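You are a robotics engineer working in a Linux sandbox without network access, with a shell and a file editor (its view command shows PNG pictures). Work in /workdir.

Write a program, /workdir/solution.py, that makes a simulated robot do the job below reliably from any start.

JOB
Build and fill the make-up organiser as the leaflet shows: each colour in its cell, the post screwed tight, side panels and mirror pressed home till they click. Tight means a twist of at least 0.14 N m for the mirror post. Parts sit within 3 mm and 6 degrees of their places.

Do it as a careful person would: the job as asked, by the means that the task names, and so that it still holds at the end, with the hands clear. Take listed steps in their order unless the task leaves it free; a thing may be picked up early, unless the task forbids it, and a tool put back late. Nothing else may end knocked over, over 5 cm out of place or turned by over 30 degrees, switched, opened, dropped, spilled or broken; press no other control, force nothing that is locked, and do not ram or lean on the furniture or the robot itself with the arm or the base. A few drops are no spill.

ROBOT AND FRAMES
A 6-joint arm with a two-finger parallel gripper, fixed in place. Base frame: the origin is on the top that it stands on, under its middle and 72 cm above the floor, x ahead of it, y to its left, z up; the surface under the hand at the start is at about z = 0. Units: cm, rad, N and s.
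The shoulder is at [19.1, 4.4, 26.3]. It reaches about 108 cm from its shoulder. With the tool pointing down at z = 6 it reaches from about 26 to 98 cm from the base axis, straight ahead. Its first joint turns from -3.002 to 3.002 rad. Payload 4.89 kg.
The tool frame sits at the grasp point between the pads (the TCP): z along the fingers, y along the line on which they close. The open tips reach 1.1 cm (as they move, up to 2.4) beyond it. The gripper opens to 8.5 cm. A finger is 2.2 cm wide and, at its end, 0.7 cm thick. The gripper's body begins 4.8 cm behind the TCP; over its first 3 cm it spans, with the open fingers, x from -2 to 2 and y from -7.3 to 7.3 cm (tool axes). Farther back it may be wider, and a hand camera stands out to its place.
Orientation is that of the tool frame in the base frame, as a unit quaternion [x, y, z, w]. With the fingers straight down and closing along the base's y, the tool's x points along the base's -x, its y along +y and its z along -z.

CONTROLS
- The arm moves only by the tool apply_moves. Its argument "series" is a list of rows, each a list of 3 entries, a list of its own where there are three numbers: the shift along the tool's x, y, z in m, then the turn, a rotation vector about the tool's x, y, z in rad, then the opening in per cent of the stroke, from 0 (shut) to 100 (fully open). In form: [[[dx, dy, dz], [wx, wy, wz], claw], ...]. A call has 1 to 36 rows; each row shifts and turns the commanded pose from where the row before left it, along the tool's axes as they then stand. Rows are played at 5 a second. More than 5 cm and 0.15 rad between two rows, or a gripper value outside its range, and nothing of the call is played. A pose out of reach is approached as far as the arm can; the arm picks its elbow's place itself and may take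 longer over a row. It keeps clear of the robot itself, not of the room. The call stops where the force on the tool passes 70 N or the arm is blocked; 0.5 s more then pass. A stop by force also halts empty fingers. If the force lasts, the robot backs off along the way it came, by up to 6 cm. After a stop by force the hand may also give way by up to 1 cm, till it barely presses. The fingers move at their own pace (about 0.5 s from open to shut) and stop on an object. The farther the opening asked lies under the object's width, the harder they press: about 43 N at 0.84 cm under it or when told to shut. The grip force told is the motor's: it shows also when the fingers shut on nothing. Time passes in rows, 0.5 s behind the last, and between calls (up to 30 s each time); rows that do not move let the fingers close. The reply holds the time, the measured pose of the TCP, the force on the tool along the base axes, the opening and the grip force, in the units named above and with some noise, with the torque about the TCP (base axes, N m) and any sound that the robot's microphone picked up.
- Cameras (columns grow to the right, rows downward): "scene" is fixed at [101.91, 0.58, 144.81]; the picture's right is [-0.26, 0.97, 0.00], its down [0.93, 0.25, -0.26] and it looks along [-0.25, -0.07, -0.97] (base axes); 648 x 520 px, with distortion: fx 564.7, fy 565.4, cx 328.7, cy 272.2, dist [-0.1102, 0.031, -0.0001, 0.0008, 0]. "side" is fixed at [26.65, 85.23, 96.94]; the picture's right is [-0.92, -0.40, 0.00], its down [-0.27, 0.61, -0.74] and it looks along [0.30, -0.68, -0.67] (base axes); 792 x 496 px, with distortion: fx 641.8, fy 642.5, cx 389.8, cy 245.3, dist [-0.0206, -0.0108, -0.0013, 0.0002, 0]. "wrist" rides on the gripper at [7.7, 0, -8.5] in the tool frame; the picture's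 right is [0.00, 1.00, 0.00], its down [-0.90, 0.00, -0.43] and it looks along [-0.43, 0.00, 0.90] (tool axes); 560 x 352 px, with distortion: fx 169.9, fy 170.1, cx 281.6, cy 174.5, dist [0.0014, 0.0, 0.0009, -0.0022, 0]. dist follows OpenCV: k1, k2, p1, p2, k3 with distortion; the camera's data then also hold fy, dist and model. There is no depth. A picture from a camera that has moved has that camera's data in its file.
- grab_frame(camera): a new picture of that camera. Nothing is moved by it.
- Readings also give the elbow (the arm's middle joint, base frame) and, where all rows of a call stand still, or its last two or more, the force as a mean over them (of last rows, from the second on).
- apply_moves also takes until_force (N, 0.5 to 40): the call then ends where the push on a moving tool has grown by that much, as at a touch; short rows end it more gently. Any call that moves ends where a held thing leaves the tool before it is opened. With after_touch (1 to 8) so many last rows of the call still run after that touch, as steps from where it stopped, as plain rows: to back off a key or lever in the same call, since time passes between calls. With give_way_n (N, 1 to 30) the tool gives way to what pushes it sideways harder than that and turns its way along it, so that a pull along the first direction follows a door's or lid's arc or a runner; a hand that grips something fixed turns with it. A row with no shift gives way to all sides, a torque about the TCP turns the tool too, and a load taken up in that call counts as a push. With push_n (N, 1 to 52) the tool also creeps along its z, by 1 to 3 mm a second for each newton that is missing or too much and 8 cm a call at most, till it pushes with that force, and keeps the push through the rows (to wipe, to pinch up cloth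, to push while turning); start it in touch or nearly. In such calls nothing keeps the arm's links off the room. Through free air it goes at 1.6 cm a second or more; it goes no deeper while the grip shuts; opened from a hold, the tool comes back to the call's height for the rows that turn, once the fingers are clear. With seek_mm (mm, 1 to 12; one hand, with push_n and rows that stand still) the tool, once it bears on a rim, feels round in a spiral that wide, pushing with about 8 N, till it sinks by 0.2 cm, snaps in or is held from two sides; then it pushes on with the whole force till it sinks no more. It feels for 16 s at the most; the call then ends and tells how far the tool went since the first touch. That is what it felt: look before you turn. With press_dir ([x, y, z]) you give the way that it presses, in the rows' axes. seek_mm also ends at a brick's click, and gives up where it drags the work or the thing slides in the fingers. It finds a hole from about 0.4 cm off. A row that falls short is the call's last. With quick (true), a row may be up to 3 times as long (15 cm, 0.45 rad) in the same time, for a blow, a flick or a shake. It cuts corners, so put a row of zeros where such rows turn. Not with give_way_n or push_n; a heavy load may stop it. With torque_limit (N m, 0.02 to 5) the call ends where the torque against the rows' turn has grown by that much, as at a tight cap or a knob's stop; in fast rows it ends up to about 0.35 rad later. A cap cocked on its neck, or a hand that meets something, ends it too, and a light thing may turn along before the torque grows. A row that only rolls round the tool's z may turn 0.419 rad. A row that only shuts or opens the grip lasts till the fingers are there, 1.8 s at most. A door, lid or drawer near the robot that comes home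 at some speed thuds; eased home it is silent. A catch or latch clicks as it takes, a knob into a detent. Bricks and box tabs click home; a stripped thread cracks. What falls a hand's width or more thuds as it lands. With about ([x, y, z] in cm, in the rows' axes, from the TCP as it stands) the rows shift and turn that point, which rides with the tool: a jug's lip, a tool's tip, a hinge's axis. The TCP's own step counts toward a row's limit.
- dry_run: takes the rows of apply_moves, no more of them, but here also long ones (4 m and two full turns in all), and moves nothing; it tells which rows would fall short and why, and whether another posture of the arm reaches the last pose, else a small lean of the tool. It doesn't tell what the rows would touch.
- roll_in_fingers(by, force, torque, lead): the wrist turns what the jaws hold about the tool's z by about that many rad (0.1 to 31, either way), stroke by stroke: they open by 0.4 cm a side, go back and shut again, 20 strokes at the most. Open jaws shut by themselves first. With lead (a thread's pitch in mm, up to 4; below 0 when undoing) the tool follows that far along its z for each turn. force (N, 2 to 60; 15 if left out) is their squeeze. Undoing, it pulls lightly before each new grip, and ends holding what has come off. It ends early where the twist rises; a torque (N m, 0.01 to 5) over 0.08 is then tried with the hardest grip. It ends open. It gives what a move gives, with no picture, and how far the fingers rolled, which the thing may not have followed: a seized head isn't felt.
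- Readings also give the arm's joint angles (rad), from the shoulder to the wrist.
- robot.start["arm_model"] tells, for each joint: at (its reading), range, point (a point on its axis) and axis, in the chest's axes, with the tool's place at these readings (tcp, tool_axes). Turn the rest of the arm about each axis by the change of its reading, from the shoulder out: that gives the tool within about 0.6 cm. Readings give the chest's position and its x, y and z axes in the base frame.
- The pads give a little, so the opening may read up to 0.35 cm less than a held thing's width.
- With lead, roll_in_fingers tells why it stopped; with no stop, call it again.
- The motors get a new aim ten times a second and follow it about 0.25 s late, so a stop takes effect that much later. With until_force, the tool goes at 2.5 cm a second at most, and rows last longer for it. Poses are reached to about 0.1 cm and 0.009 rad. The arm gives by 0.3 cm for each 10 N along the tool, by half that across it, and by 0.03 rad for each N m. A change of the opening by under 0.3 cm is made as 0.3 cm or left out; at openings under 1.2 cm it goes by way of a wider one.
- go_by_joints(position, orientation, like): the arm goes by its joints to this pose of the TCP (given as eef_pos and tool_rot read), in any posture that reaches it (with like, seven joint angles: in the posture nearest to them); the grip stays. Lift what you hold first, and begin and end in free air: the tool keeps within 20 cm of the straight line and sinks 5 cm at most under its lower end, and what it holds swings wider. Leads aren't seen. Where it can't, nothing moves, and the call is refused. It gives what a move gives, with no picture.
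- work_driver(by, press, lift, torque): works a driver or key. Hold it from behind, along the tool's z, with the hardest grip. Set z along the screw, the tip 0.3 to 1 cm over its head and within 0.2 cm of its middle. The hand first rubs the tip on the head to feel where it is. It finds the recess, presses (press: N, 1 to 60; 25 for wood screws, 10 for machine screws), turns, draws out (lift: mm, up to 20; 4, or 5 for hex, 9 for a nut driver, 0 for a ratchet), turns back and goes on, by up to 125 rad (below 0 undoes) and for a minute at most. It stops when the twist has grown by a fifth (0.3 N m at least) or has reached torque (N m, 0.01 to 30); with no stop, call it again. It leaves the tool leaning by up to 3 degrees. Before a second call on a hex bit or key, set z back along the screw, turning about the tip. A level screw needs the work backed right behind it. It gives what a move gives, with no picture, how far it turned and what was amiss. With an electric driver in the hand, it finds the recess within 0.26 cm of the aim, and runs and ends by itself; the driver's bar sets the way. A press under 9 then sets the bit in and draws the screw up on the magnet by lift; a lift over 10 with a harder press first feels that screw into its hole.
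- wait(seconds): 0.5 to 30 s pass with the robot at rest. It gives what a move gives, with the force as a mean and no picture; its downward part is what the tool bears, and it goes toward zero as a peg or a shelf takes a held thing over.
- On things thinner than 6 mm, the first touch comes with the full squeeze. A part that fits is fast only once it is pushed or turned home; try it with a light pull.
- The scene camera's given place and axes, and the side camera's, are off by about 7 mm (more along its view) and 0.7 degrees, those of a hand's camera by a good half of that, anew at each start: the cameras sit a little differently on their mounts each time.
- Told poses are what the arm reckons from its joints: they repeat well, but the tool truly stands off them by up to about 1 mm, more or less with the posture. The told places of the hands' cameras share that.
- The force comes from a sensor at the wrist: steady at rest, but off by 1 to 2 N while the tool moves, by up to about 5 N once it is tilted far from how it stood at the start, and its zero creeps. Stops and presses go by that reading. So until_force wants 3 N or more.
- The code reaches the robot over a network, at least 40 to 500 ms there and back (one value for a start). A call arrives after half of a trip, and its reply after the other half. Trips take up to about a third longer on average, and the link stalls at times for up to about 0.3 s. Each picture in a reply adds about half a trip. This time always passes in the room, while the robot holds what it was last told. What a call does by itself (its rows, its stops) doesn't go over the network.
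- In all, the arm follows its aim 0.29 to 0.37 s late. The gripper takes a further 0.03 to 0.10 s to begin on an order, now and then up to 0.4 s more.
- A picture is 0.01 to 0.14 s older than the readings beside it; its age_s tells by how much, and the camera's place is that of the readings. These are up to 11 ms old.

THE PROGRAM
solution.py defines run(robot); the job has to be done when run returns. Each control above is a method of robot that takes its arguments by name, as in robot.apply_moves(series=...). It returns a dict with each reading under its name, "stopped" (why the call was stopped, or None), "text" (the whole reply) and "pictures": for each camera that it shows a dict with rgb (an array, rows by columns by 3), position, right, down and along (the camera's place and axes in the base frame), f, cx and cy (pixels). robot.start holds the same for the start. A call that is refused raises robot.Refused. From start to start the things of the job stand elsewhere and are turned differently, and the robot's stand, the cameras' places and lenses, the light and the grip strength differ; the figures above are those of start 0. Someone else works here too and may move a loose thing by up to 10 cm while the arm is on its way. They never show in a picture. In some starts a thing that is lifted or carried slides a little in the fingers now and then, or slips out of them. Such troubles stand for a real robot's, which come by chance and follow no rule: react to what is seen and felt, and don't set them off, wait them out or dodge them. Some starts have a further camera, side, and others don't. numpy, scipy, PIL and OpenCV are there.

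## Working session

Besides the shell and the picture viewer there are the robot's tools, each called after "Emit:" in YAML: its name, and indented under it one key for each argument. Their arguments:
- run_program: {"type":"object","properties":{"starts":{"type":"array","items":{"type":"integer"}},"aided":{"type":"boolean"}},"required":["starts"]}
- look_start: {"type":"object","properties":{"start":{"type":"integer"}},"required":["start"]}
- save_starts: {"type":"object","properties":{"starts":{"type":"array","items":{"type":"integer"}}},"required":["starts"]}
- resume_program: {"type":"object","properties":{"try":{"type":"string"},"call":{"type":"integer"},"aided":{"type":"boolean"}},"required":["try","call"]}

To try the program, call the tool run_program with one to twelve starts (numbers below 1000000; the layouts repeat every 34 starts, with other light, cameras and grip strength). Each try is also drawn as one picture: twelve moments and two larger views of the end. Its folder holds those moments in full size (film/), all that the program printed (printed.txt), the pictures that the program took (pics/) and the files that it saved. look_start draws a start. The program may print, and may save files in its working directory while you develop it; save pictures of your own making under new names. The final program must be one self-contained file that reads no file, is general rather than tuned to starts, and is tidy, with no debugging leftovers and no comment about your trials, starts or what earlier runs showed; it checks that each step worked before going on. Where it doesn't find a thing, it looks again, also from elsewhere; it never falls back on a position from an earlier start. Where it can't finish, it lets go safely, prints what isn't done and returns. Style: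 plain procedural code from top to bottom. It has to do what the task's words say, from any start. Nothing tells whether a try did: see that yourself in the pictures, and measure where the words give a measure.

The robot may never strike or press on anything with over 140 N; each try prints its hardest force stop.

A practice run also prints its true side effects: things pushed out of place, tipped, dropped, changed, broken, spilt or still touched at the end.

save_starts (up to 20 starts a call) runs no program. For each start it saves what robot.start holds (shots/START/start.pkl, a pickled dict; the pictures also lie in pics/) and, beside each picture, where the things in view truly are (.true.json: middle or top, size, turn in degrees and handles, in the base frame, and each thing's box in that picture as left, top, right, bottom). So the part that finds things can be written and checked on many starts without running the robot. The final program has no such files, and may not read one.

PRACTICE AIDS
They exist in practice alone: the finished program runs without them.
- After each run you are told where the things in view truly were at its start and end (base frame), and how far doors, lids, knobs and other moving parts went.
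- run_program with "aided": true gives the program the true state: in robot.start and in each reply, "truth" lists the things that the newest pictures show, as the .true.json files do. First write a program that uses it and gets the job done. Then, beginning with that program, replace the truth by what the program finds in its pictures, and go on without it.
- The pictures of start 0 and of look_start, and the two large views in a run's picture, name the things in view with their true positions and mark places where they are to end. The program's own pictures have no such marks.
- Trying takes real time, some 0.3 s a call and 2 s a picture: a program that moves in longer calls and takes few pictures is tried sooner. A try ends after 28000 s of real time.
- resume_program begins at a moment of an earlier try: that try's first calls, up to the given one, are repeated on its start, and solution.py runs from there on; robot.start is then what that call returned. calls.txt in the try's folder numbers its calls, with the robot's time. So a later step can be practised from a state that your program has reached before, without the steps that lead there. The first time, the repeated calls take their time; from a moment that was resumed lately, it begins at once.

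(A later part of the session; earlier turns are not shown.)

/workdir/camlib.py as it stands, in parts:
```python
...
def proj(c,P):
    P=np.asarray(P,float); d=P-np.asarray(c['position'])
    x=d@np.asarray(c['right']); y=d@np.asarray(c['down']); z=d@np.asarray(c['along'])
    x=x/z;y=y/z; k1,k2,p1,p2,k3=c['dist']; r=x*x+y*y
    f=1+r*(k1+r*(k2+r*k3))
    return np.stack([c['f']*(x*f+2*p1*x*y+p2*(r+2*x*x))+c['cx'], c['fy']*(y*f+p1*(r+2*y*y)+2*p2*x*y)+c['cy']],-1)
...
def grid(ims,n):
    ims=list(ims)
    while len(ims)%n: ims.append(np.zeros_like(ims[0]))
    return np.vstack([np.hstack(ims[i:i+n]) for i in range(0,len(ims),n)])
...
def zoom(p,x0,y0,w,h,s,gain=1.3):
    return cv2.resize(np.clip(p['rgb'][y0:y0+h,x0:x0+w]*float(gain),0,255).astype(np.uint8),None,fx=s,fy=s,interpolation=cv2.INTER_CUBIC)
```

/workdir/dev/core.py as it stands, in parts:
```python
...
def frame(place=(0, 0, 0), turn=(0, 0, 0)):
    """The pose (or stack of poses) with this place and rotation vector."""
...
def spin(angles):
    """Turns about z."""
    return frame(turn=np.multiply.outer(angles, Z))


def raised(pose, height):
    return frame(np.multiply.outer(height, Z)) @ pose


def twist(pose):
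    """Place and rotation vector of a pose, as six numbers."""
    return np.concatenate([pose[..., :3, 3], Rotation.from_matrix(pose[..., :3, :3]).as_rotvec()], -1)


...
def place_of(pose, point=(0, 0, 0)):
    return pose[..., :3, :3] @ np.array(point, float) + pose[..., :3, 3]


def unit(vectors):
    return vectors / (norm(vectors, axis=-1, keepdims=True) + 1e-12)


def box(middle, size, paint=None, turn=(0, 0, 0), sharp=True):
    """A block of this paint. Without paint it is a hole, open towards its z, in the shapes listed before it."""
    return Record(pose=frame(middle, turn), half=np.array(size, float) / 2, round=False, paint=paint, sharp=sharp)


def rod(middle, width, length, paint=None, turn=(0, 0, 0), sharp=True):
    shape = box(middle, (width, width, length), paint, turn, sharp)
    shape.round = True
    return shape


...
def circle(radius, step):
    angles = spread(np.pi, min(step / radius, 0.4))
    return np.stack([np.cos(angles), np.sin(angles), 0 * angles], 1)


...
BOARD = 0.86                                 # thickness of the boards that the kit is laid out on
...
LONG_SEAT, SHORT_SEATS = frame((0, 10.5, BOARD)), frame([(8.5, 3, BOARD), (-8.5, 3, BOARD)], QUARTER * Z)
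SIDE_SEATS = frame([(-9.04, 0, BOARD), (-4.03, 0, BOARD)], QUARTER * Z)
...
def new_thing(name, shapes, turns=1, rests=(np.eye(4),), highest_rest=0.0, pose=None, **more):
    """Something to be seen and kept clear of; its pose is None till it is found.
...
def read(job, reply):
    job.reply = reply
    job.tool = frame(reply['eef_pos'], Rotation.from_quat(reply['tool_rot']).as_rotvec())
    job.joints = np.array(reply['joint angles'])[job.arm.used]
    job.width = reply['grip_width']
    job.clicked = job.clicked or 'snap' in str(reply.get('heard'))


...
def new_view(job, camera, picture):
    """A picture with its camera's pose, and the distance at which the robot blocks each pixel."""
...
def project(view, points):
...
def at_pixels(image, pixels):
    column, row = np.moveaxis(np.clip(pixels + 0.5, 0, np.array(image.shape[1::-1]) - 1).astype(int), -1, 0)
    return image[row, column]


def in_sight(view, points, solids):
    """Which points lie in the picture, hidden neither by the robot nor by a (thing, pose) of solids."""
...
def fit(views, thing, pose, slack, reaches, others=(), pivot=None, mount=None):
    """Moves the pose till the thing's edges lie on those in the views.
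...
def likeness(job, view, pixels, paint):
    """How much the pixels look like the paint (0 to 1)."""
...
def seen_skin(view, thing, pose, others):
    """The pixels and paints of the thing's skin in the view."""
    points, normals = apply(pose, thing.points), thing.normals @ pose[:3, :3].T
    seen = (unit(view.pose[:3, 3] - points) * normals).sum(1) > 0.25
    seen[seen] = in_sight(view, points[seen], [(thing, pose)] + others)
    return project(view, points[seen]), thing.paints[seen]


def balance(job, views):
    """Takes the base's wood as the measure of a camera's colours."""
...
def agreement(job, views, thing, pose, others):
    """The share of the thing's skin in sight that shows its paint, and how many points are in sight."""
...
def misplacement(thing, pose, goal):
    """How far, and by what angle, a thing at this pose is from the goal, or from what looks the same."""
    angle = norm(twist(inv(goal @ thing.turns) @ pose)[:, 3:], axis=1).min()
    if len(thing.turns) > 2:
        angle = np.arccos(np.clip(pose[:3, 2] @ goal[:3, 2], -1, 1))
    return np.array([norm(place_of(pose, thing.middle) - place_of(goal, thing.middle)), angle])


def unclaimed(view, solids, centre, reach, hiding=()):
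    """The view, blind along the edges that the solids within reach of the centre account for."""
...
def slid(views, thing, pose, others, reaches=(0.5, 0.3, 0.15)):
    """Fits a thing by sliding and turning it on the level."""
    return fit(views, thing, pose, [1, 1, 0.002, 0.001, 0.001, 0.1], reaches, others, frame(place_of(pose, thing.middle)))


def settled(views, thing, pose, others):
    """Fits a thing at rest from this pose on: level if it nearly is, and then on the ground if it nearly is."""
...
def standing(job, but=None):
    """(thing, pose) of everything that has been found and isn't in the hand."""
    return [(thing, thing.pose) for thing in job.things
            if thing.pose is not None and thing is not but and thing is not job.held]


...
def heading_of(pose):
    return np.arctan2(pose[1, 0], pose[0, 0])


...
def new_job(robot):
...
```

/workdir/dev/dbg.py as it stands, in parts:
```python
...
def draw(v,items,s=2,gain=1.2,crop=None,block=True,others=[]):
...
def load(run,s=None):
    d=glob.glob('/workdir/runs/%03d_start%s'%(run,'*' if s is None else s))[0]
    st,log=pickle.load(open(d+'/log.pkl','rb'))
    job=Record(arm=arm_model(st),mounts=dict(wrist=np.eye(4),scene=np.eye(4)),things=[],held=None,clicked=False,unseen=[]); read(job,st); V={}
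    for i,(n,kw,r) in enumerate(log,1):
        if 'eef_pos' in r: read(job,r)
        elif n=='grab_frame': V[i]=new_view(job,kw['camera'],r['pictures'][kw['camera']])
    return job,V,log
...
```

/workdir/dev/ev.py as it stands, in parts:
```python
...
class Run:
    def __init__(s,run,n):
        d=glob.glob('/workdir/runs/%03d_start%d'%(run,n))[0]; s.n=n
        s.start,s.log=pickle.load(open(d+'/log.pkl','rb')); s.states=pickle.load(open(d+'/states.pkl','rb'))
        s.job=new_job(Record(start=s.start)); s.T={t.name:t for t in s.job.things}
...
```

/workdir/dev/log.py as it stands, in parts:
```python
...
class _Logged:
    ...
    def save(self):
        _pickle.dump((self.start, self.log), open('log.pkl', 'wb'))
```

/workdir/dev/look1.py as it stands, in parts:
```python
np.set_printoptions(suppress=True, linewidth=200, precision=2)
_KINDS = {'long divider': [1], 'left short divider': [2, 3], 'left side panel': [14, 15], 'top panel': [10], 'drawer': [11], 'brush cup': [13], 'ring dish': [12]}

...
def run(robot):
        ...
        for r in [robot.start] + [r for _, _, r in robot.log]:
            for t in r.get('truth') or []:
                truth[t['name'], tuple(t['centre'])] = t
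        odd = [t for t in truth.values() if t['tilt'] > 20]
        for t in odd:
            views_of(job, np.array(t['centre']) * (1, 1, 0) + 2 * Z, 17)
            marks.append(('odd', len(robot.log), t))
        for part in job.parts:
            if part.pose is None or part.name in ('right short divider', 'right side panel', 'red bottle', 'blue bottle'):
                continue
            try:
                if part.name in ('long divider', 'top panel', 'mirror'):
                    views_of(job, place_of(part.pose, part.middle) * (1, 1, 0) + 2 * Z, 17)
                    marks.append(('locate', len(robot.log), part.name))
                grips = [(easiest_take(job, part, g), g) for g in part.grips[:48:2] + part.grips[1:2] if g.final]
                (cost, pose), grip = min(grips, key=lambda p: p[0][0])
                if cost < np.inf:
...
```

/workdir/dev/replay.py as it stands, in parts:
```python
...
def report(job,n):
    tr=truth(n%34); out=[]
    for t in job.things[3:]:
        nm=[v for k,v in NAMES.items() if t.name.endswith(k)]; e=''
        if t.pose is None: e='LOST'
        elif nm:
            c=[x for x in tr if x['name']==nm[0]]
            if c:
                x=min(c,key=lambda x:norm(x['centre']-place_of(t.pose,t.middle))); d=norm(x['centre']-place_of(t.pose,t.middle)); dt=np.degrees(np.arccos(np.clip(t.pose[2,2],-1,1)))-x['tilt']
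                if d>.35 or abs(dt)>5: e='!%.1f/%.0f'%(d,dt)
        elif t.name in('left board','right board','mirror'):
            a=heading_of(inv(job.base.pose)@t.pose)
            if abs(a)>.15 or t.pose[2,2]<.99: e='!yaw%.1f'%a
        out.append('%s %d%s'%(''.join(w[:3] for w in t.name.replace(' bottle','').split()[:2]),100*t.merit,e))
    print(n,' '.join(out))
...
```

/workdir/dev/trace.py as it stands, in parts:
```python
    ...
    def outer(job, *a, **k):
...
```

```bash
cd /workdir/runs; cat 012_start34/probe.txt | cut -c1-420; cd ../dev; python - <<'EOF'
from dbg import *
st,log=pickle.load(open('/workdir/runs/012_start56/log.pkl','rb'))
marks=pickle.load(open('/workdir/runs/012_start56/marks.pkl','rb')); print([(m[0],m[1],m[2] if isinstance(m[2],str) else '') for m in marks])
last=None
for i,(n,k,r) in enumerate(log,1):
    b=[t['centre'] for t in r.get('truth') or [] if t['name']=='organiser base']
    if i<45 and n!='dry_run': print(i,n,r.get('time'),r.get('eef_pos'),b)
    elif b and b!=last: print(i,n,r.get('time'),r.get('eef_pos'),b)
    last=b or last
st,log=pickle.load(open('/workdir/runs/012_start46/log.pkl','rb'))
n,k,r=log[89]; print(r['text'][-700:]); print(log[87][2].get('joint angles'),log[88][2].keys(), len(k['series']))
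EOF
```

```text
lean 0.0 az 0.0 model limit 92.00 (row 13) q [-0.65  1.39  0.22  1.61  1.57 -0.15]: would fall short: row 15, 16, 17, 18, 19, 20 (row 15: joint 3 at its end (1 is at the shoulder); short by 0.5 cm and 0.0 rad; no clear posture reaches the last pose from here; it does with the tool turned by [-0.244, -0.454, 0.0] rad about the base axes)
lean 0.0 az 0.7 model limit 92.00 (row 13) q [-0.65  1.39  0.22  1.61  1.57 -0.85]: would fall short: row 15, 16, 17, 18, 19, 20 (row 15: joint 3 at its end (1 is at the shoulder); short by 0.4 cm and 0.0 rad; no clear posture reaches the last pose from here; it does with the tool turned by [-0.297, -0.436, 0.0] rad about the base axes)
lean 0.4 az 0.0 model limit 100.75 (row 13) q [-0.65  1.45  0.24  2.09  1.51 -0.14]: would fall short: row 15, 16, 17, 18, 19, 20 (row 15: joint 3 at its end (1 is at the shoulder); short by 0.4 cm and 0.0 rad; no clear posture reaches the last pose from here)
lean 0.4 az 0.7 model limit 98.75 (row 13) q [-0.71  1.43  0.25  1.93  1.26 -0.87]: would fall short: row 15, 16, 17, 18, 19, 20 (row 15: joint 3 at its end (1 is at the shoulder); short by 0.3 cm and 0.0 rad; no clear posture reaches the last pose from here)
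lean 0.8 az 0.0 model limit 106.00 (row 13) q [-0.65  1.55  0.25  2.6   1.46 -0.11]: would fall short: row 15, 16, 17, 18, 19, 20 (row 15: joint 3 at its end (1 is at the shoulder); short by 0.4 cm and 0.0 rad; no clear posture reaches the last pose from here)
lean 0.8 az 0.7 model limit 103.25 (row 13) q [-0.77  1.55  0.21  2.28  0.94 -0.8 ]: would fall short: row 15, 16, 17, 18, 19, 20 (row 15: joint 3 at its end (1 is at the shoulder); short by 0.5 cm and 0.0 rad; no clear posture reaches the last pose from here)
lean 1.1 az 0.0 model limit 106.75 (row 13) q [-0.66  1.66  0.23  2.99  1.43 -0.07]: would fall short: row 15, 16, 17, 18, 19, 20 (row 15: joint 3 at its end (1 is at the shoulder); short by 0.6 cm and 0.0 rad; no clear posture reaches the last pose from here)
lean 1.1 az 0.7 model limit 103.25 (row 13) q [-0.81  1.64  0.22  2.67  0.71 -0.63]: would fall short: row 15, 16, 17, 18, 19, 20 (row 15: joint 3 at its end (1 is at the shoulder); short by 0.5 cm and 0.0 rad; no clear posture reaches the last pose from here)
lean 1.4 az 0.0 model limit 104.25 (row 13) q [-0.67  1.76  0.23  3.39  1.41 -0.03]: would fall short: row 15, 16, 17, 18, 19, 20 (row 15: joint 3 at its end (1 is at the shoulder); short by 0.4 cm and 0.0 rad; no clear posture reaches the last pose from here)
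lean 1.4 az 0.7 model limit 98.75 (row 13) q [-0.85  1.75  0.25  3.23  0.54 -0.29]: would fall short: row 15, 16, 17, 18, 19, 20 (row 15: joint 3 at its end (1 is at the shoulder); short by 0.3 cm and 0.0 rad; no clear posture reaches the last pose from here)
[('survey', 30, ''), ('odd', 34, ''), ('locate', 38, 'long divider'), ('take', 42, 'long divider'), ('take', 46, 'left short divider'), ('locate', 50, 'top panel'), ('take', 54, 'pink bottle'), ('take', 58, 'orange bottle'), ('take', 62, 'teal bottle'), ('take', 67, 'yellow bottle'), ('take', 72, 'brush cup'), ('take', 76, 'ring dish'), ('take', 80, 'mirror post')]
1 dry_run None None [[60.1, -13.4, 1.8]]
11 grab_frame None None [[60.1, -13.4, 1.8]]
12 apply_moves 7.3 [58.29, -11.97, 11.87] [[60.1, -13.4, 1.8]]
13 grab_frame None None [[60.1, -13.4, 1.8]]
14 apply_moves 15.5 [56.65, -20.84, 10.28] [[58.4, -18.3, 1.8]]
15 apply_moves 16.4 [56.65, -20.86, 10.31] [[58.4, -18.3, 1.8]]
16 grab_frame None None [[58.4, -18.3, 1.8]]
17 apply_moves 20.1 [65.45, -19.03, 11.89] [[58.4, -18.3, 1.8]]
18 grab_frame None None [[58.4, -18.3, 1.8]]
19 apply_moves 23.9 [61.49, -15.95, 12.98] [[58.4, -18.3, 1.8]]
20 grab_frame None None [[58.4, -18.3, 1.8]]
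21 apply_moves 31.7 [48.39, 4.33, 19.24] [[58.4, -18.3, 1.8]]
22 grab_frame None None [[58.4, -18.3, 1.8]]
23 apply_moves 33.9 [32.11, 7.68, 19.2] [[58.4, -18.3, 1.8]]
24 grab_frame None None [[58.4, -18.3, 1.8]]
25 grab_frame None None [[58.4, -18.3, 1.8]]
26 apply_moves 39.3 [81.23, -27.85, 19.36] [[58.4, -18.3, 1.8]]
27 grab_frame None None [[58.4, -18.3, 1.8]]
28 apply_moves 41.5 [83.93, -42.36, 19.43] [[58.4, -18.3, 1.8]]
29 grab_frame None None [[58.4, -18.3, 1.8]]
30 grab_frame None None [[58.4, -18.3, 1.8]]
31 apply_moves 74.1 [98.14, -28.56, 8.99] [[58.4, -18.3, 1.8]]
32 grab_frame None None [[58.4, -18.3, 1.8]]
33 apply_moves 78.9 [103.69, -25.27, 11.93] [[58.4, -18.3, 1.8]]
34 grab_frame None None [[58.4, -18.3, 1.8]]
35 apply_moves 82.8 [78.12, -47.25, 8.96] [[58.4, -18.3, 1.8]]
36 grab_frame None None [[58.4, -18.3, 1.8]]
37 apply_moves 87.5 [78.31, -38.01, 11.63] [[58.4, -18.3, 1.8]]
38 grab_frame None None [[58.4, -18.3, 1.8]]
39 apply_moves 91.5 [80.41, -36.03, 10.74] [[58.4, -18.3, 1.8]]
40 grab_frame None None [[58.4, -18.3, 1.8]]
41 apply_moves 93.2 [76.14, -40.3, 10.8] [[58.4, -18.3, 1.8]]
42 grab_frame None None [[58.4, -18.3, 1.8]]
43 apply_moves 97.1 [72.55, -23.29, 10.75] [[58.4, -18.3, 1.8]]
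44 grab_frame None None [[58.4, -18.3, 1.8]]
time: 191.0
eef_pos: [20.51, -21.06, 10.96]
tool_rot: [0.716, 0.692, 0.066, -0.063]
contact_force: [0.1, 0.0, -0.1]
wrist_torque: [0.02, 0.01, 0.02]
grip_width: 8.53
finger_force: 0.0
joint angles: [-1.534, -0.166, 0.0, 2.677, 2.328, 1.555, 0.07]
elbow: [6.39, 7.0, 68.19]
out of reach, approached as far as the arm can: row 3 (row 3: the arm would meet the robot's body; short by 3.0 cm and 0.07 rad)
joints allow a turn about the tool's z of: [2.967, -3.142]
chest position: [0.0, 0.01, 26.29]
chest axes: [[1.0, 0.0, 0.0], [0.0, 1.0, 0.0], [0.0, 0.0, 1.0]]
[-1.529, -0.339, 0.0, 2.609, 2.267, 1.566, 0.075] dict_keys(['stopped', 'text', 'taken', 'truth', 'pictures']) 4
```

View /workdir/runs/012_start46/film.png

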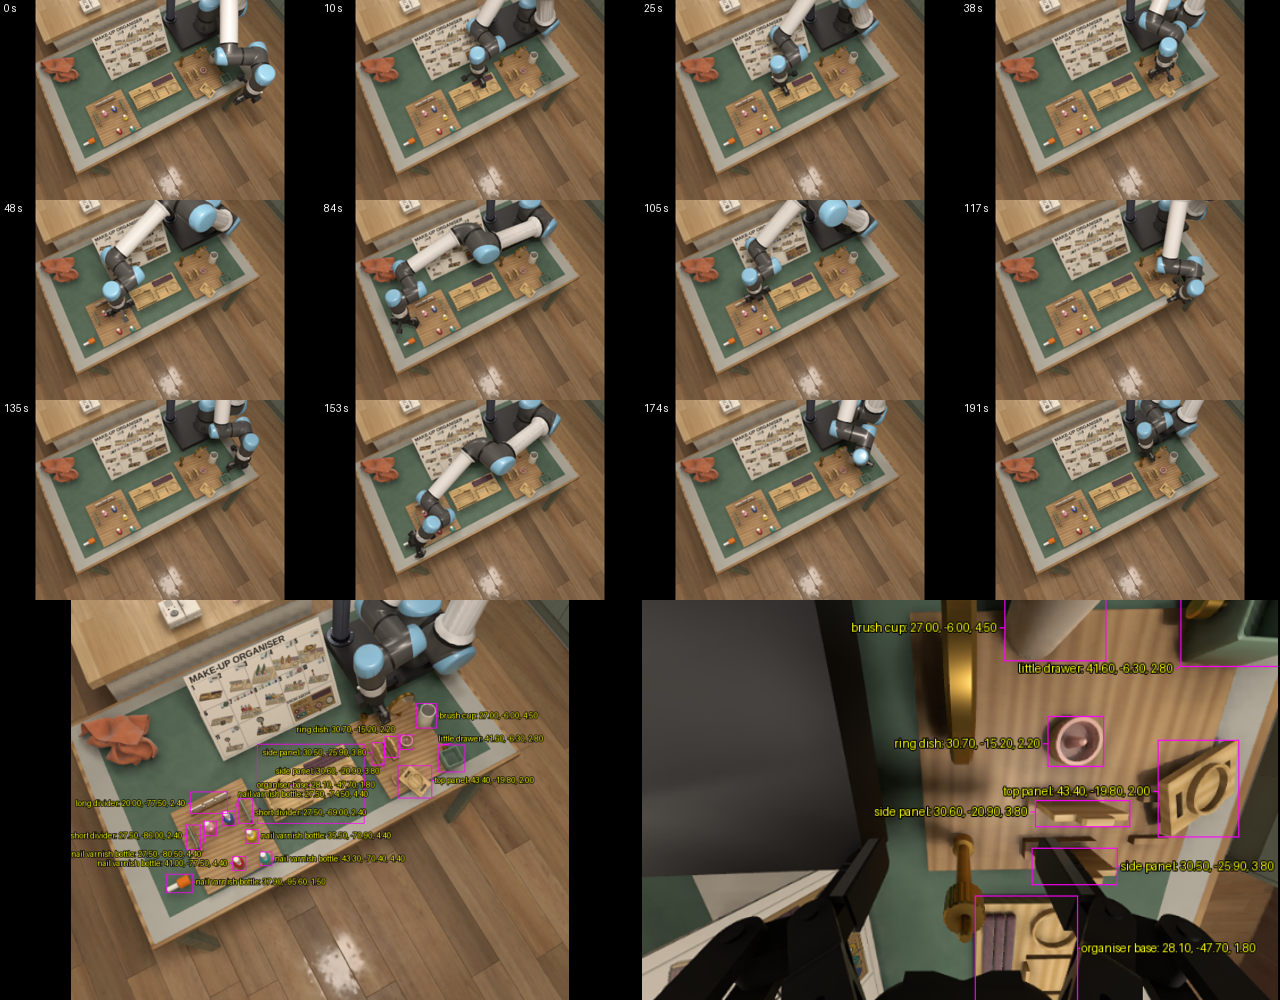

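```bash
cd /workdir/dev; python - <<'EOF'
from dbg import *
import glob
for d in sorted(glob.glob('/workdir/runs/012_*')):
    st,log=pickle.load(open(d+'/log.pkl','rb')); m=st['arm_model']
    print(d[-2:],st['eef_pos'],st['chest position'],np.array(m['point'])[[0,1]].round(1).tolist(),list(st['pictures']),st['pictures']['scene']['position'], [r['finger_force'] for n,k,r in log if 'finger_force' in r][:1])
print(m['range'])
EOF
```

```text
34 [51.74, -20.8, 24.64] [0.01, -0.02, 26.29] [[6.0, 0.0, 0.0], [14.8, 10.6, 0.0]] ['scene', 'wrist', 'side'] [ 98.18  -1.14 108.82] [0.0]
35 [34.4, -45.76, 29.45] [0.0, -0.01, 26.28] [[6.0, 0.0, 0.0], [19.2, 4.1, 0.0]] ['scene', 'wrist', 'side'] [ 70.56  13.47 111.9 ] [0.0]
41 [46.68, -21.97, 28.7] [-0.0, 0.01, 26.3] [[6.0, 0.0, 0.0], [15.8, 9.7, 0.0]] ['scene', 'wrist', 'side'] [ 94.4   -6.13 111.03] [0.1]
46 [62.51, -15.13, 26.34] [0.0, 0.01, 26.29] [[6.0, 0.0, 0.0], [12.5, 12.2, 0.0]] ['scene', 'wrist', 'side'] [ 79.83 -70.34 140.32] [0.0]
50 [54.95, 2.08, 26.6] [0.0, -0.01, 26.31] [[6.0, 0.0, 0.0], [9.2, 13.4, 0.0]] ['scene', 'wrist', 'side'] [ 71.54  13.06 110.6 ] [0.0]
56 [46.51, -41.89, 32.11] [0.01, 0.01, 26.3] [[6.0, 0.0, 0.0], [17.9, 7.1, 0.0]] ['scene', 'wrist', 'side'] [ 73.77 -23.55 111.98] [0.1]
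60 [39.1, 19.12, 33.27] [0.03, -0.0, 26.3] [[6.0, 0.0, 0.0], [3.7, 13.6, 0.0]] ['scene', 'wrist', 'side'] [ 77.73  11.31 110.78] [0.1]
61 [37.28, 21.82, 33.46] [0.02, 0.0, 26.29] [[6.0, 0.0, 0.0], [2.6, 13.4, 0.0]] ['scene', 'wrist', 'side'] [100.74  -2.65 108.06] [0.1]
66 [63.77, 4.05, 33.9] [0.0, 0.01, 26.29] [[6.0, 0.0, 0.0], [8.2, 13.6, 0.0]] ['scene', 'wrist', 'side'] [ 57.25  16.56 146.9 ] [0.0]
67 [47.78, 29.32, 24.59] [0.03, -0.02, 26.29] [[6.0, 0.0, 0.0], [1.3, 13.0, 0.0]] ['scene', 'wrist', 'side'] [ 74.6   22.08 107.31] [0.0]
[[-2.96706, 2.96706], [-1.65806, 1.95477], [0.0, 0.0], [0.03491, 2.86234], [-1.15192, 4.76475], [-2.96706, 2.96706], [-3.05433, 3.05433]]
```

```bash
cd /workdir/dev; python - <<'EOF'
from dbg import *
import glob
ims=[]
for n in (46,67):
    st,log=pickle.load(open('/workdir/runs/012_start%d/log.pkl'%n,'rb'))
    for c in ('scene','side'):
        p=st['pictures'][c]; im=p['rgb'].copy()
        for P,col in (([0,0,0],(255,0,0)),([6,0,26.3],(0,255,0)),([-10,-10,3],(255,255,0)),([-10,10,3],(0,255,255)),([10,-10,3],(255,0,255))):
            cv2.circle(im,tuple(camlib.proj(p,P).astype(int)),3,col,-1)
        im=cv2.resize(im,(int(im.shape[1]*480/im.shape[0]),480)); ims.append(cv2.copyMakeBorder(im,0,0,0,800-im.shape[1],0))
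save('/tmp/a.png',grid(ims,2))
EOF
```

```text
(no output)
```

View /tmp/a.png

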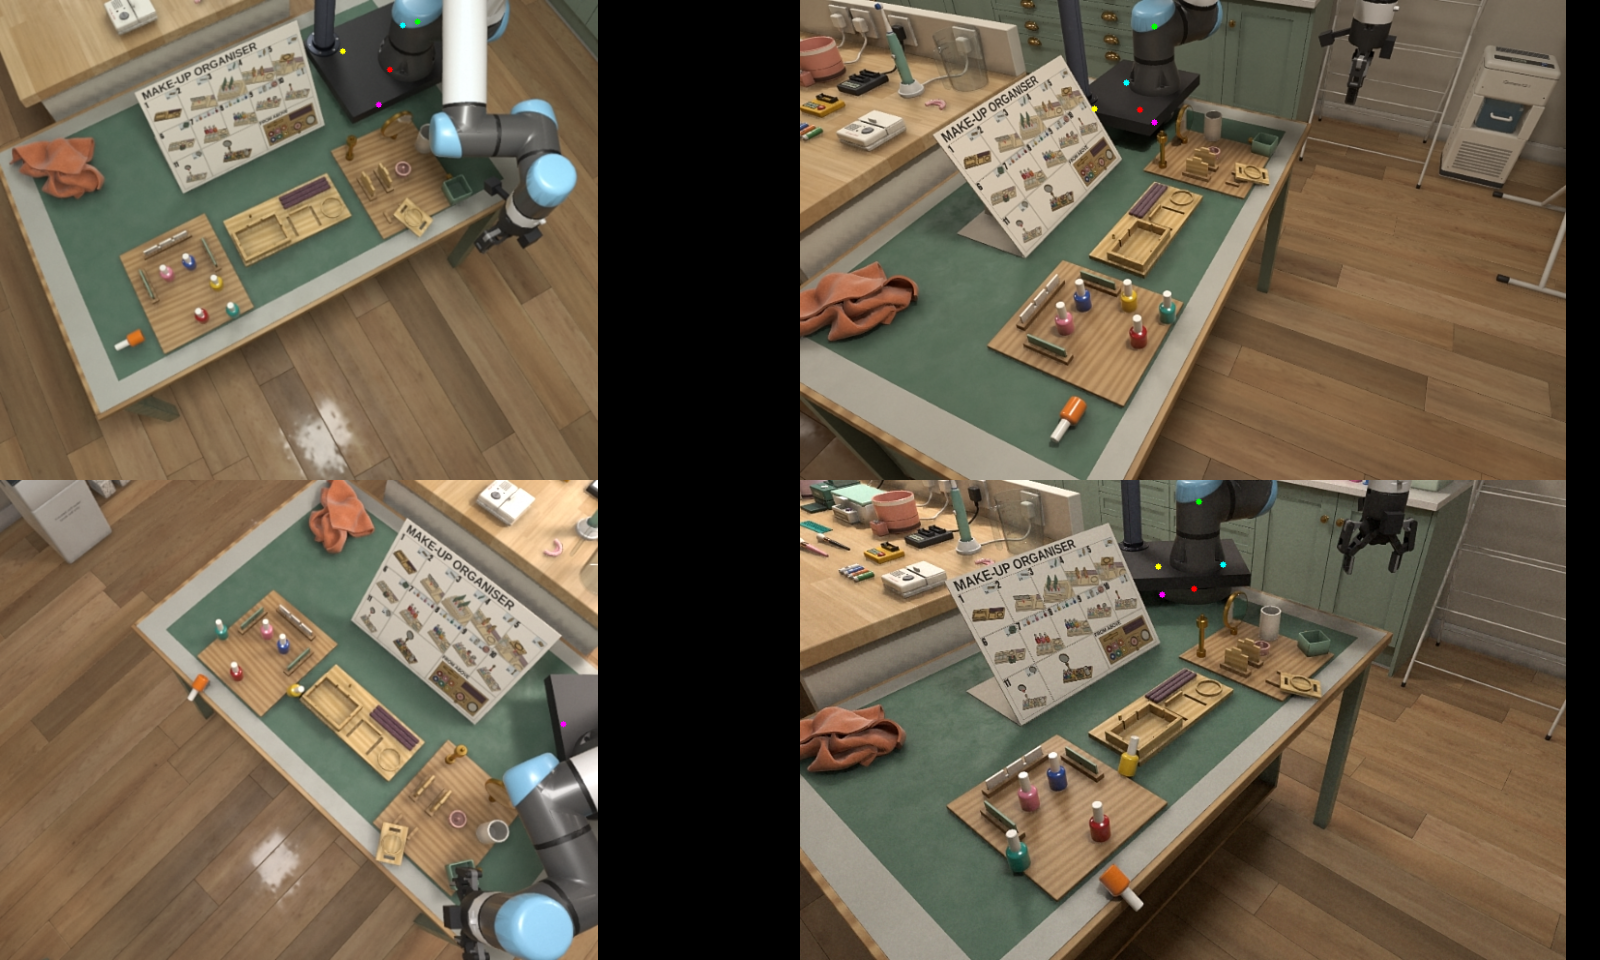

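```bash
cd /workdir/dev; python - <<'EOF'
from dbg import *
def ray(p,px):
    f=cv2.undistortPoints(np.array([[[(px[0]-p['cx'])/p['f'],(px[1]-p['cy'])/p['fy']]]]),np.eye(3),np.array(p['dist'],float))[0,0]
    return np.array(p['position']),unit(f[0]*np.array(p['right'])+f[1]*np.array(p['down'])+np.array(p['along']))
def tri(rs):
    A=sum(np.eye(3)-np.outer(d,d) for o,d in rs); b=sum((np.eye(3)-np.outer(d,d))@o for o,d in rs); x=np.linalg.solve(A,b); return x,[norm(np.cross(x-o,d)).round(2) for o,d in rs]
S={n:pickle.load(open('/workdir/runs/012_start%d/log.pkl'%n,'rb'))[0]['pictures'] for n in (46,67)}
a,b,c=S[46]['scene'],S[46]['side'],S[67]['side']
sa,sb=520/480,496/480
print(tri([ray(a,(349*sa,117*sa)),ray(b,(353*sb,124*sb))]))
print(tri([ray(a,(444*sa,76*sa)),ray(b,(399*sb,73*sb)),ray(c,(450*sb,92*sb))]))
print(tri([ray(a,(400*sa,2*sa)),ray(b,(315*sb,64*sb))]))
print('pole',tri([ray(a,(323*sa,44*sa)),ray(c,(332*sb,64*sb))]))
T=new_thing('s',[box((-2.5,0,9),(31,36.4,4),'white'),rod((-13,-14,40),5,60,'white'),rod((6,0,20),14,18,'white')])
ims=[]
for p,(x,y) in ((a,(310,0)),(b,(250,0)),(c,(300,0))):
    im=camlib.zoom(p,x,y,190,160,3,2.2)
    ims.append(im)
save('/tmp/a.png',grid(ims,3))
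EOF
```

```text
(array([ 14.437, -21.601,  10.043]), [np.float64(1.2), np.float64(1.2)])
(array([14.215, 10.368,  9.876]), [np.float64(3.38), np.float64(1.12), np.float64(2.49)])
(array([-14.013,  10.345,   8.411]), [np.float64(0.17), np.float64(0.17)])
pole (array([ -9.242, -17.246,  10.706]), [np.float64(0.37), np.float64(0.37)])
```

View /tmp/a.png

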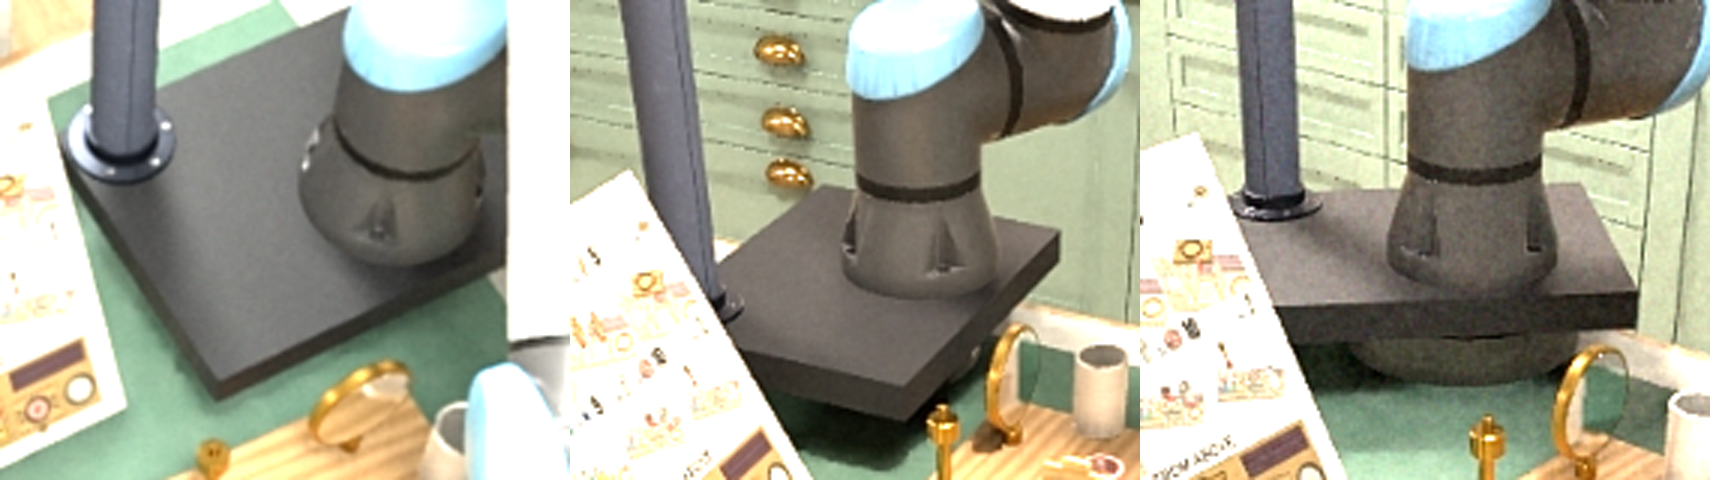

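```bash
cd /workdir/dev; cat > data.py <<'EOF'
from dbg import *
import core, replay
STARTS=[34,35,41,46,50,56,60,61,66,67]
ORDER=['base','long divider','left short divider','right short divider','red bottle','pink bottle','orange bottle','blue bottle','teal bottle','yellow bottle','top panel','drawer','ring dish','brush cup','left side panel','right side panel']
class Data:
    def __init__(s,run,n):
        d='/workdir/runs/%03d_start%d'%(run,n); s.n=n
        s.start,s.log=pickle.load(open(d+'/log.pkl','rb'))
        s.marks=pickle.load(open(d+'/marks.pkl','rb')) if run==12 else None
        s.job=new_job(Record(start=s.start)); s.T={t.name:t for t in s.job.things}
    def view(s,call):
        job=s.job; r=[r for _,_,r in s.log[:call] if 'eef_pos' in r]; read(job,r[-1] if r else s.start); job.aim=job.tool
        c=s.log[call-1][1]['camera']; return new_view(job,c,s.log[call-1][2]['pictures'][c])
    def frames(s,upto=None): return [i+1 for i,x in enumerate(s.log[:upto]) if x[0]=='grab_frame']
    def truths(s):
        out={}
        for r in [s.start]+[r for _,_,r in s.log]:
            for t in r.get('truth') or []:
                k=[k for k in out if k[0]==t['name'] and (norm(np.subtract(k[1],t['centre']))<1 or t['name']=='organiser base')]
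                out[k[0] if k else (t['name'],tuple(t['centre']))]=t
        return list(out.values())
EOF
cat > e1.py <<'EOF'
from data import *
NAMES=replay.NAMES
for n in STARTS:
    D=Data(12,n); m=D.marks[0][2]; tr=D.truths(); out=[]
    for name,(pose,mer) in list(m.items())[3:]:
        t=D.T[name]; nm=[v for k,v in NAMES.items() if name.endswith(k)]; e=''
        if pose is None: e='LOST'
        elif nm:
            c=[x for x in tr if x['name']==nm[0]]; x=min(c,key=lambda x:norm(x['centre']-place_of(pose,t.middle))); d=norm(x['centre']-place_of(pose,t.middle)); dt=np.degrees(np.arccos(np.clip(pose[2,2],-1,1)))-x['tilt']
            if d>.4 or abs(dt)>5: e='!%.1f/%.0f'%(d,dt)
        else:
            a=heading_of(inv(m['base'][0])@pose)
            if (abs(a)>.15 and name!='mirror post') or pose[2,2]<.99: e='!yaw%.1f/%.2f'%(a,pose[2,2])
        out.append('%s %d%s'%(''.join(w[:3] for w in name.replace(' bottle','').split()[:2]),100*mer,e))
    print(n,' '.join(out))
EOF
python e1.py
```

```text
34 lefboa 35 rigboa 33 londiv 53!0.7/157 lefsho 37 rigsho 42 lefsid 68 rigsid 58 toppan 60 dra 32 red 58 pin 42 ora 60 blu 69 tea 37 yel 66 brucup 49!1.2/15 rindis 54 mirpos 61 mir 53
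35 lefboa 40 rigboa 43 londiv 76 lefsho 46 rigsho 50 lefsid 68 rigsid 65 toppan 69 dra 45 red 58 pin 41 ora 70 blu 59 tea 54 yel 71 brucup 45 rindis 46 mirpos 57 mir 54
41 lefboa 30 rigboa 34 londiv 68 lefsho 33 rigsho 58 lefsid 69 rigsid 50 toppan 56 dra 10LOST red 48 pin 31 ora 41 blu 49 tea 49 yel 47 brucup 78 rindis 48 mirpos 57 mir 41
46 lefboa 32 rigboa 36 londiv 55!0.6/155 lefsho 34 rigsho 36 lefsid 52 rigsid 54 toppan 71 dra 46 red 60 pin 39 ora 38!0.2/-6 blu 57 tea 60 yel 58 brucup 79 rindis 56 mirpos 60 mir 54
50 lefboa 49 rigboa 38 londiv 79 lefsho 43 rigsho 54 lefsid 66 rigsid 38!0.6/0 toppan 47 dra 46 red 54 pin 46 ora 70 blu 67 tea 43 yel 57 brucup 85 rindis 56 mirpos 57 mir 52
56 lefboa 17 rigboa 10LOST londiv 46 lefsho 24 rigsho 30 lefsid 25!25.1/29 rigsid 22!18.1/25 toppan 18!38.3/137 dra 11LOST red 30 pin 21 ora 37 blu 13LOST tea 35 yel 31 brucup 21 rindis 23!0.9/180 mirpos 32 mir 11LOST
60 lefboa 44 rigboa 35 londiv 82 lefsho 39 rigsho 52 lefsid 62 rigsid 56 toppan 64 dra 14LOST red 55 pin 45 ora 56 blu 64 tea 48 yel 63 brucup 82 rindis 55 mirpos 59 mir 55
61 lefboa 32 rigboa 28 londiv 71 lefsho 37 rigsho 44 lefsid 54 rigsid 54 toppan 54!0.4/145 dra 31!0.8/180 red 53 pin 40 ora 56 blu 54 tea 59 yel 42 brucup 75 rindis 55!0.1/6 mirpos 56 mir 48
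66 lefboa 47 rigboa 34 londiv 90 lefsho 48 rigsho 60 lefsid 70 rigsid 64 toppan 47 dra 45 red 57 pin 49 ora 45 blu 63 tea 68 yel 55!0.2/6 brucup 80 rindis 62 mirpos 61 mir 14LOST
67 lefboa 44 rigboa 24 londiv 79 lefsho 42 rigsho 53 lefsid 51 rigsid 49 toppan 33!25.2/-11 dra 38 red 49 pin 39 ora 27!3.0/-4 blu 59 tea 56 yel 56 brucup 77 rindis 48 mirpos 48 mir 50
```

```bash
cd /workdir/dev; cat > lab.py <<'EOF'
# label the true poses of everything in the look-only runs
from data import *
def label_start(n):
    D=Data(12,n); job=D.job; T=D.T; tr=D.truths(); fr=D.frames()
    b=[t for t in tr if t['name']=='organiser base'][0]
    job.base.pose=frame(np.array(b['centre'])*(1,1,0),np.radians(b['yaw'])*Z)
    s_end=D.marks[0][1]; cal=[f for f in fr if f<=s_end]; wr=[f for f in cal if D.log[f-1][1]['camera']=='wrist']; sc=[f for f in cal if f not in wr]
    V=[D.view(f) for f in wr[-8:-4][n==56:]]; balance(job,V)
    job.base.pose,sh=fit(V,job.base,job.base.pose,[1,1,.002,.001,.001,.1],(1,.7,.4,.3,.15,.15),mount=job.mounts['wrist'])
    v=D.view(sc[-3] if n!=56 else sc[-2]); fit([v],job.base,job.base.pose,np.full(6,1e-5),(3,2,1.2,.7,.4,.4),mount=job.mounts['scene']); balance(job,[v]); balance(job,V)
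    job.leaflet.pose=frame((60.1,-13.4,0),np.radians(135)*Z) if n==56 else job.base.pose
    V=[D.view(f) for f in fr if f>wr[-5] and D.log[f-1][1]['camera']=='wrist']
    def near(c,k=6): 
        s=[v for v in V if in_sight(v,np.array([c],float),[])[0]]; return sorted(s,key=lambda v:norm(v.pose[:3,3]-c))[:k]
    def level(t,part,dy=0): return frame(t['centre'],np.radians(t['yaw']+dy)*Z)@frame(-part.middle)
    by=lambda nm:[t for t in tr if t['name']==nm]
    L=level(by('long divider')[0],T['long divider'])@inv(LONG_SEAT); T['left board'].pose=raised(L,-L[2,3])
    sp=sorted(by('side panel'),key=lambda t:place_of(inv(job.base.pose),t['centre'])[0]); R=level(sp[0],T['left side panel'],90)@inv(SIDE_SEATS[0]); T['right board'].pose=raised(R,-R[2,3])
    for bd in job.boards: bd.pose=slid(near(bd.pose[:3,3],8),bd,bd.pose,[],(.5,.3,.15))[0]
    T['long divider'].pose=level(by('long divider')[0],T['long divider'])
    for nm,t in zip(('left','right'),sp): T[nm+' side panel'].pose=level(t,T[nm+' side panel'],90)
    for nm,t in zip(('right','left'),sorted(by('short divider'),key=lambda t:place_of(inv(job.base.pose),t['centre'])[0])): T[nm+' short divider'].pose=level(t,T[nm+' short divider'])
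    def best(part,t):
        vs=near(t['centre']); o=standing(job,part); ps=[]
        for phi in ([0] if t['tilt']<2 else np.arange(0,6.28,.13)):
            R=frame(turn=np.radians(t['tilt'])*np.array([np.cos(phi),np.sin(phi),0]))
            if len(part.turns)<3:
                k=np.arange(0,6.283,.01); xs=(R@spin(k))[:,:3,0]; R=R@spin(k[np.argmax(unit(xs[:,:2])@[np.cos(np.radians(t['yaw'])),np.sin(np.radians(t['yaw']))])])
            ps+=[frame(t['centre'])@R@spin(a)@frame(-part.middle) for a in ([0,np.pi] if len(part.turns)==1 else [0])]
        sc=[agreement(job,vs[:3],part,p,o)[0]*fit(vs[:3],part,p,np.full(6,1e-4),[0.2],o)[1] for p in ps]; p=ps[int(np.argmax(sc))]
        if t['tilt']>=2: p=fit(vs,part,p,[.03,.03,.03,.03,.03,.03],(.3,.15),o,p@frame(part.middle))[0]
        return max(sc),p
    for nm,k in (('top panel','top panel'),('drawer','little drawer'),('ring dish','ring dish'),('brush cup','brush cup')): T[nm].pose=best(T[nm],by(k)[0])[1]
    bottles=[p for p in job.parts if 'bottle' in p.name]
    for t in by('nail varnish bottle'):
        c=np.array(t['centre'],float); vs=near(c,4); P=c+np.random.RandomState(0).uniform(-2,2,(400,3))-Z*(1.5 if t['tilt']<40 else 0)
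        p=max(bottles,key=lambda p:sum(likeness(job,v,project(v,P),p.name.split()[0]).mean() for v in vs)); bottles.remove(p); p.pose=best(p,t)[1]
    for nm,xy in (('mirror post',(-8.5,10)),('mirror',(5,10))):
        p=T['right board'].pose@frame((*xy,BOARD)); T[nm].pose=slid(near(p[:3,3]+4*Z),T[nm],p,standing(job,T[nm]),(.8,.5,.3,.15))[0]
    pickle.dump(({k:t.pose for k,t in T.items()},job.mounts,job.balances),open('/workdir/dev/labels/%d.pkl'%n,'wb'))
    print(n,round(sh,2),[ (place_of(inv(T['right board'].pose)@T[k].pose)[:2].round(1).tolist(),round(heading_of(inv(T['right board'].pose)@T[k].pose),2)) for k in('mirror post','mirror')],[twist(inv(job.leaflet.pose)@b.pose)[[0,1,5]].round(2).tolist() for b in job.boards])
    return [draw(D.view(f),standing(job)[3:],1.0,others=standing(job),block=False)[:260] for f in wr[-4:]]
if __name__=='__main__':
    import os; os.makedirs('labels',exist_ok=True); ims=[]
    for n in map(int,sys.argv[1:]): ims+=label_start(n)[1::2]
    save('/tmp/a.png',grid(ims,4))
EOF
cat >> data.py <<'EOF'
def labelled(n):
    D=Data(12,n); D.true,D.job.mounts,D.job.balances=pickle.load(open('/workdir/dev/labels/%d.pkl'%n,'rb'))
    for k,p in D.true.items(): D.T[k].pose=p
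    D.job.layout=D.true['leaflet']; return D
EOF
time python lab.py 34 35 41 46 50 56 60 61 66 67
```

```text
34 0.89 [([-8.6, 10.0], np.float64(0.0)), ([5.0, 9.9], np.float64(-0.01))] [[-30.05, -3.23, 0.03], [30.47, -0.77, 0.06]]
35 0.86 [([-8.6, 10.0], np.float64(-0.0)), ([5.0, 9.9], np.float64(-0.01))] [[-29.95, -1.31, 0.02], [30.36, -1.63, 0.04]]
41 0.85 [([-8.5, 10.0], np.float64(-0.0)), ([5.0, 9.9], np.float64(-0.01))] [[-28.83, -3.15, 0.01], [31.81, -1.42, 0.03]]
46 0.87 [([-8.6, 10.0], np.float64(0.0)), ([4.9, 9.9], np.float64(0.01))] [[-29.68, -3.08, 0.03], [30.97, -1.73, 0.01]]
50 0.86 [([-8.6, 10.0], np.float64(0.0)), ([5.0, 9.9], np.float64(-0.01))] [[-30.44, -1.11, -0.01], [30.47, -2.54, -0.0]]
56 0.87 [([-8.6, 10.0], np.float64(-0.0)), ([5.0, 10.1], np.float64(0.01))] [[-30.36, -2.82, -0.0], [30.42, -2.57, -0.0]]
60 0.89 [([-8.5, 10.0], np.float64(0.0)), ([5.0, 9.9], np.float64(-0.0))] [[-29.42, -2.54, 0.02], [30.51, -2.48, 0.0]]
61 0.84 [([-8.5, 10.0], np.float64(-0.0)), ([5.0, 9.9], np.float64(-0.0))] [[-28.71, -2.69, -0.02], [31.35, -3.27, -0.02]]
66 0.88 [([-8.6, 10.0], np.float64(-0.0)), ([5.0, 9.9], np.float64(-0.01))] [[-30.1, -0.95, -0.06], [30.71, -3.41, -0.02]]
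67 0.87 [([-8.6, 10.0], np.float64(0.0)), ([5.0, 9.9], np.float64(0.0))] [[-30.51, -2.34, -0.0], [30.52, -2.68, -0.0]]
real	0m40.648s
user	0m55.671s
sys	0m2.324s
```

```bash
cd /workdir/dev; cat >> data.py <<'EOF'
def viewsets(D):
    fr=D.frames(); end=D.marks[0][1]; sv=[f for f in fr if f<=end][-6:]
    right=[sv[0],sv[1],sv[5]]; left=[sv[3],sv[4],sv[2]]; out=[]
    for p in D.job.parts: out.append(('survey',p.name,left if p.board.side<0 else right))
    for kind,call,what in D.marks[1:]:
        fs=[f for f in fr if f<=call][-2:]
        if kind=='odd': what=min(D.job.parts,key=lambda p:norm(place_of(D.true[p.name],p.middle)-what['centre'])).name
        out.append((kind,what,fs))
    return out
EOF
cat > e2.py <<'EOF'
from data import *
import collections
res=collections.defaultdict(list); tint=collections.defaultdict(list)
for n in STARTS:
    D=labelled(n); job=D.job; cache={}
    for kind,name,fs in viewsets(D):
        V=[cache.setdefault(f,None) or cache.__setitem__(f,D.view(f)) or cache[f] for f in fs]; p=D.T[name]; o=standing(job,p)
        ag,c=agreement(job,V,p,p.pose,o)
        if c<10: continue
        q=settled(V,p,p.pose,o); bare=[unclaimed(v,o,place_of(q,p.middle),p.radius,[(p,q)]) for v in V]
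        sh=fit(bare,p,q,np.full(6,1e-4),[0],o)[1]
        k=name.replace('left ','').replace('right ','')
        res[k,kind!='survey'].append((n,ag,sh,misplacement(p,q,p.pose)[0]))
        for v in V:
            px,pa=seen_skin(v,p,p.pose,o)
            for a in set(pa):
                if a!='glass' and v.camera=='wrist': tint[a].append((n,at_pixels(v.tints,px[pa==a])-job.balances['wrist'][0],at_pixels(v.glare,px[pa==a])))
for k in sorted(res): print(k,' '.join('%d:%d/%d%s'%(n,100*a,100*s,'!%.1f'%d if d>.25 else '') for n,a,s,d in res[k]))
pickle.dump(dict(tint),open('/tmp/tint.pkl','wb'))
EOF
time python e2.py
```

```text
('blue bottle', False) 34:84/79 35:73/81 41:72/70 46:70/83 50:85/77 56:90/77!0.4 60:84/77 61:70/75 66:77/82 67:76/77
('blue bottle', True) 56:90/69
('brush cup', False) 34:96/75 35:85/76 41:96/81 46:95/83 50:94/89 56:91/84 60:96/86 61:95/79 66:94/82 67:96/78
('brush cup', True) 34:54/80 35:94/84 35:86/73 41:64/95 46:34/83 50:79/86 56:81/92 60:59/88 61:81/88 66:47/93 67:68/82
('drawer', False) 34:70/67 35:70/66 41:63/56!0.5 46:68/70 50:73/69 56:72/71 60:69/62 61:70/66 66:73/63 67:69/52
('drawer', True) 34:28/72 35:49/63 46:49/71 50:63/64 66:48/59!0.4 67:46/60
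('long divider', False) 34:83/72 35:91/80 41:87/64 46:89/80 50:92/72 56:92/73 60:84/75 61:86/65!0.5 66:88/80 67:89/72
('long divider', True) 34:100/68 35:96/79 35:76/74 41:97/76 41:75/70 46:90/74 50:96/84 50:81/76 56:95/71 56:82/73 60:94/67 60:72/76 61:86/75 61:72/67 66:98/74 66:83/81 67:99/66 67:80/83
('mirror', False) 34:77/66 35:74/70 41:70/59 46:79/68 50:77/65 56:73/62!0.3 60:77/69 61:74/65 66:79/63 67:78/65
('mirror', True) 34:87/56 34:81/59 35:79/38 35:81/64 41:80/48 41:80/61 50:71/52 50:80/64 60:76/48 60:83/54 61:76/36!0.3 61:86/55 67:83/58 67:85/57
('mirror post', False) 34:75/80 35:76/71 41:70/80 46:82/74 50:79/74 56:65/80 60:77/76 61:72/78 66:75/77 67:72/67
('mirror post', True) 34:65/73 35:63/80 41:87/68 46:83/74 50:80/74 56:71/74 60:69/74 61:69/63 66:90/72 67:77/73
('orange bottle', False) 34:78/74 35:82/83 41:66/74!0.3 46:68/64 50:82/83 56:74/73 60:76/73 61:77/73 66:73/66 67:68/82!0.3
('orange bottle', True) 34:70/79 35:83/72 41:78/70 41:71/74 46:69/67 46:71/69 50:88/84 56:83/69 60:82/86 61:79/72 66:79/60!0.3 66:73/77 67:75/81
('pink bottle', False) 34:73/57 35:70/59 41:66/47 46:71/56 50:74/61 56:73/54 60:73/60 61:74/53 66:73/68 67:72/52
('pink bottle', True) 34:72/64 35:82/66 41:73/64 46:75/57 50:88/61 56:75/72 60:75/66 61:69/54 66:75/79 67:74/74
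('red bottle', False) 34:66/86 35:69/78 41:71/69 46:67/87 50:69/78 56:71/74 60:65/81 61:68/73 66:68/82 67:65/73
('ring dish', False) 34:68/80 35:57/81 41:65/74 46:68/80 50:67/83 56:83/81 60:68/79 61:67/75 66:70/82 67:68/69
('ring dish', True) 34:68/71 35:35/74 41:56/77 46:57/81 50:71/75 56:47/76 60:48/48 61:51/69 66:67/80 67:63/69
('short divider', False) 34:51/65 34:75/67 35:57/66 35:72/66 41:46/53 41:81/56 46:48/71 46:71/69 50:55/64 50:72/55 56:48/65 56:73/71 60:47/66 60:63/65 61:50/58 61:67/40!0.3 66:56/63 66:67/61 67:47/66 67:71/51!0.5
('short divider', True) 34:82/67 35:71/55 41:68/66 46:62/66 50:77/67 56:77/53 60:74/55 61:75/42!0.3 66:87/59 67:76/60
('side panel', False) 34:82/68 34:85/58 35:81/72 35:93/56 41:87/66 41:86/48 46:61/73 46:72/59 50:82/75 50:88/58 56:80/81 56:75/70 60:65/77 60:71/67 61:68/69 61:77/62 66:72/82 66:79/66 67:63/71 67:65/60
('side panel', True) 34:78/71 35:94/71 41:80/65 46:48/75 50:85/62 60:73/67 61:78/72 66:82/71 67:72/73
('teal bottle', False) 34:72/59 35:76/68 41:75/64 46:79/76 50:82/62 56:81/82 60:84/70 61:75/76 66:77/85 67:78/69
('teal bottle', True) 34:69/51 35:81/65 41:88/74 46:74/79 50:89/57 50:78/62 56:84/81 60:83/59 61:76/63 66:87/84 67:87/76
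('top panel', False) 34:90/75 35:90/76 41:77/74 46:91/77 50:79/71 56:89/64!0.3 60:90/70 61:87/65 66:87/76 67:83/57
('top panel', True) 34:95/80 35:95/80 35:92/70 41:92/81 46:83/80 46:75/78 50:91/76 50:94/67 56:85/48!0.7 60:94/73 60:85/67 61:93/75 61:90/64 66:92/89 66:87/86 67:90/71!0.5 67:94/78!0.5
('yellow bottle', False) 34:82/80 35:85/81 41:74/64 46:76/75 50:76/72 56:82/71 60:78/79 61:85/57 66:82/69 67:87/72
('yellow bottle', True) 34:73/84 35:87/68 41:75/72 46:81/78 50:87/79 56:83/75 60:82/76 61:78/60 66:80/61 67:89/79 67:80/79!0.3
real	0m38.133s
user	0m56.085s
sys	0m3.124s
```

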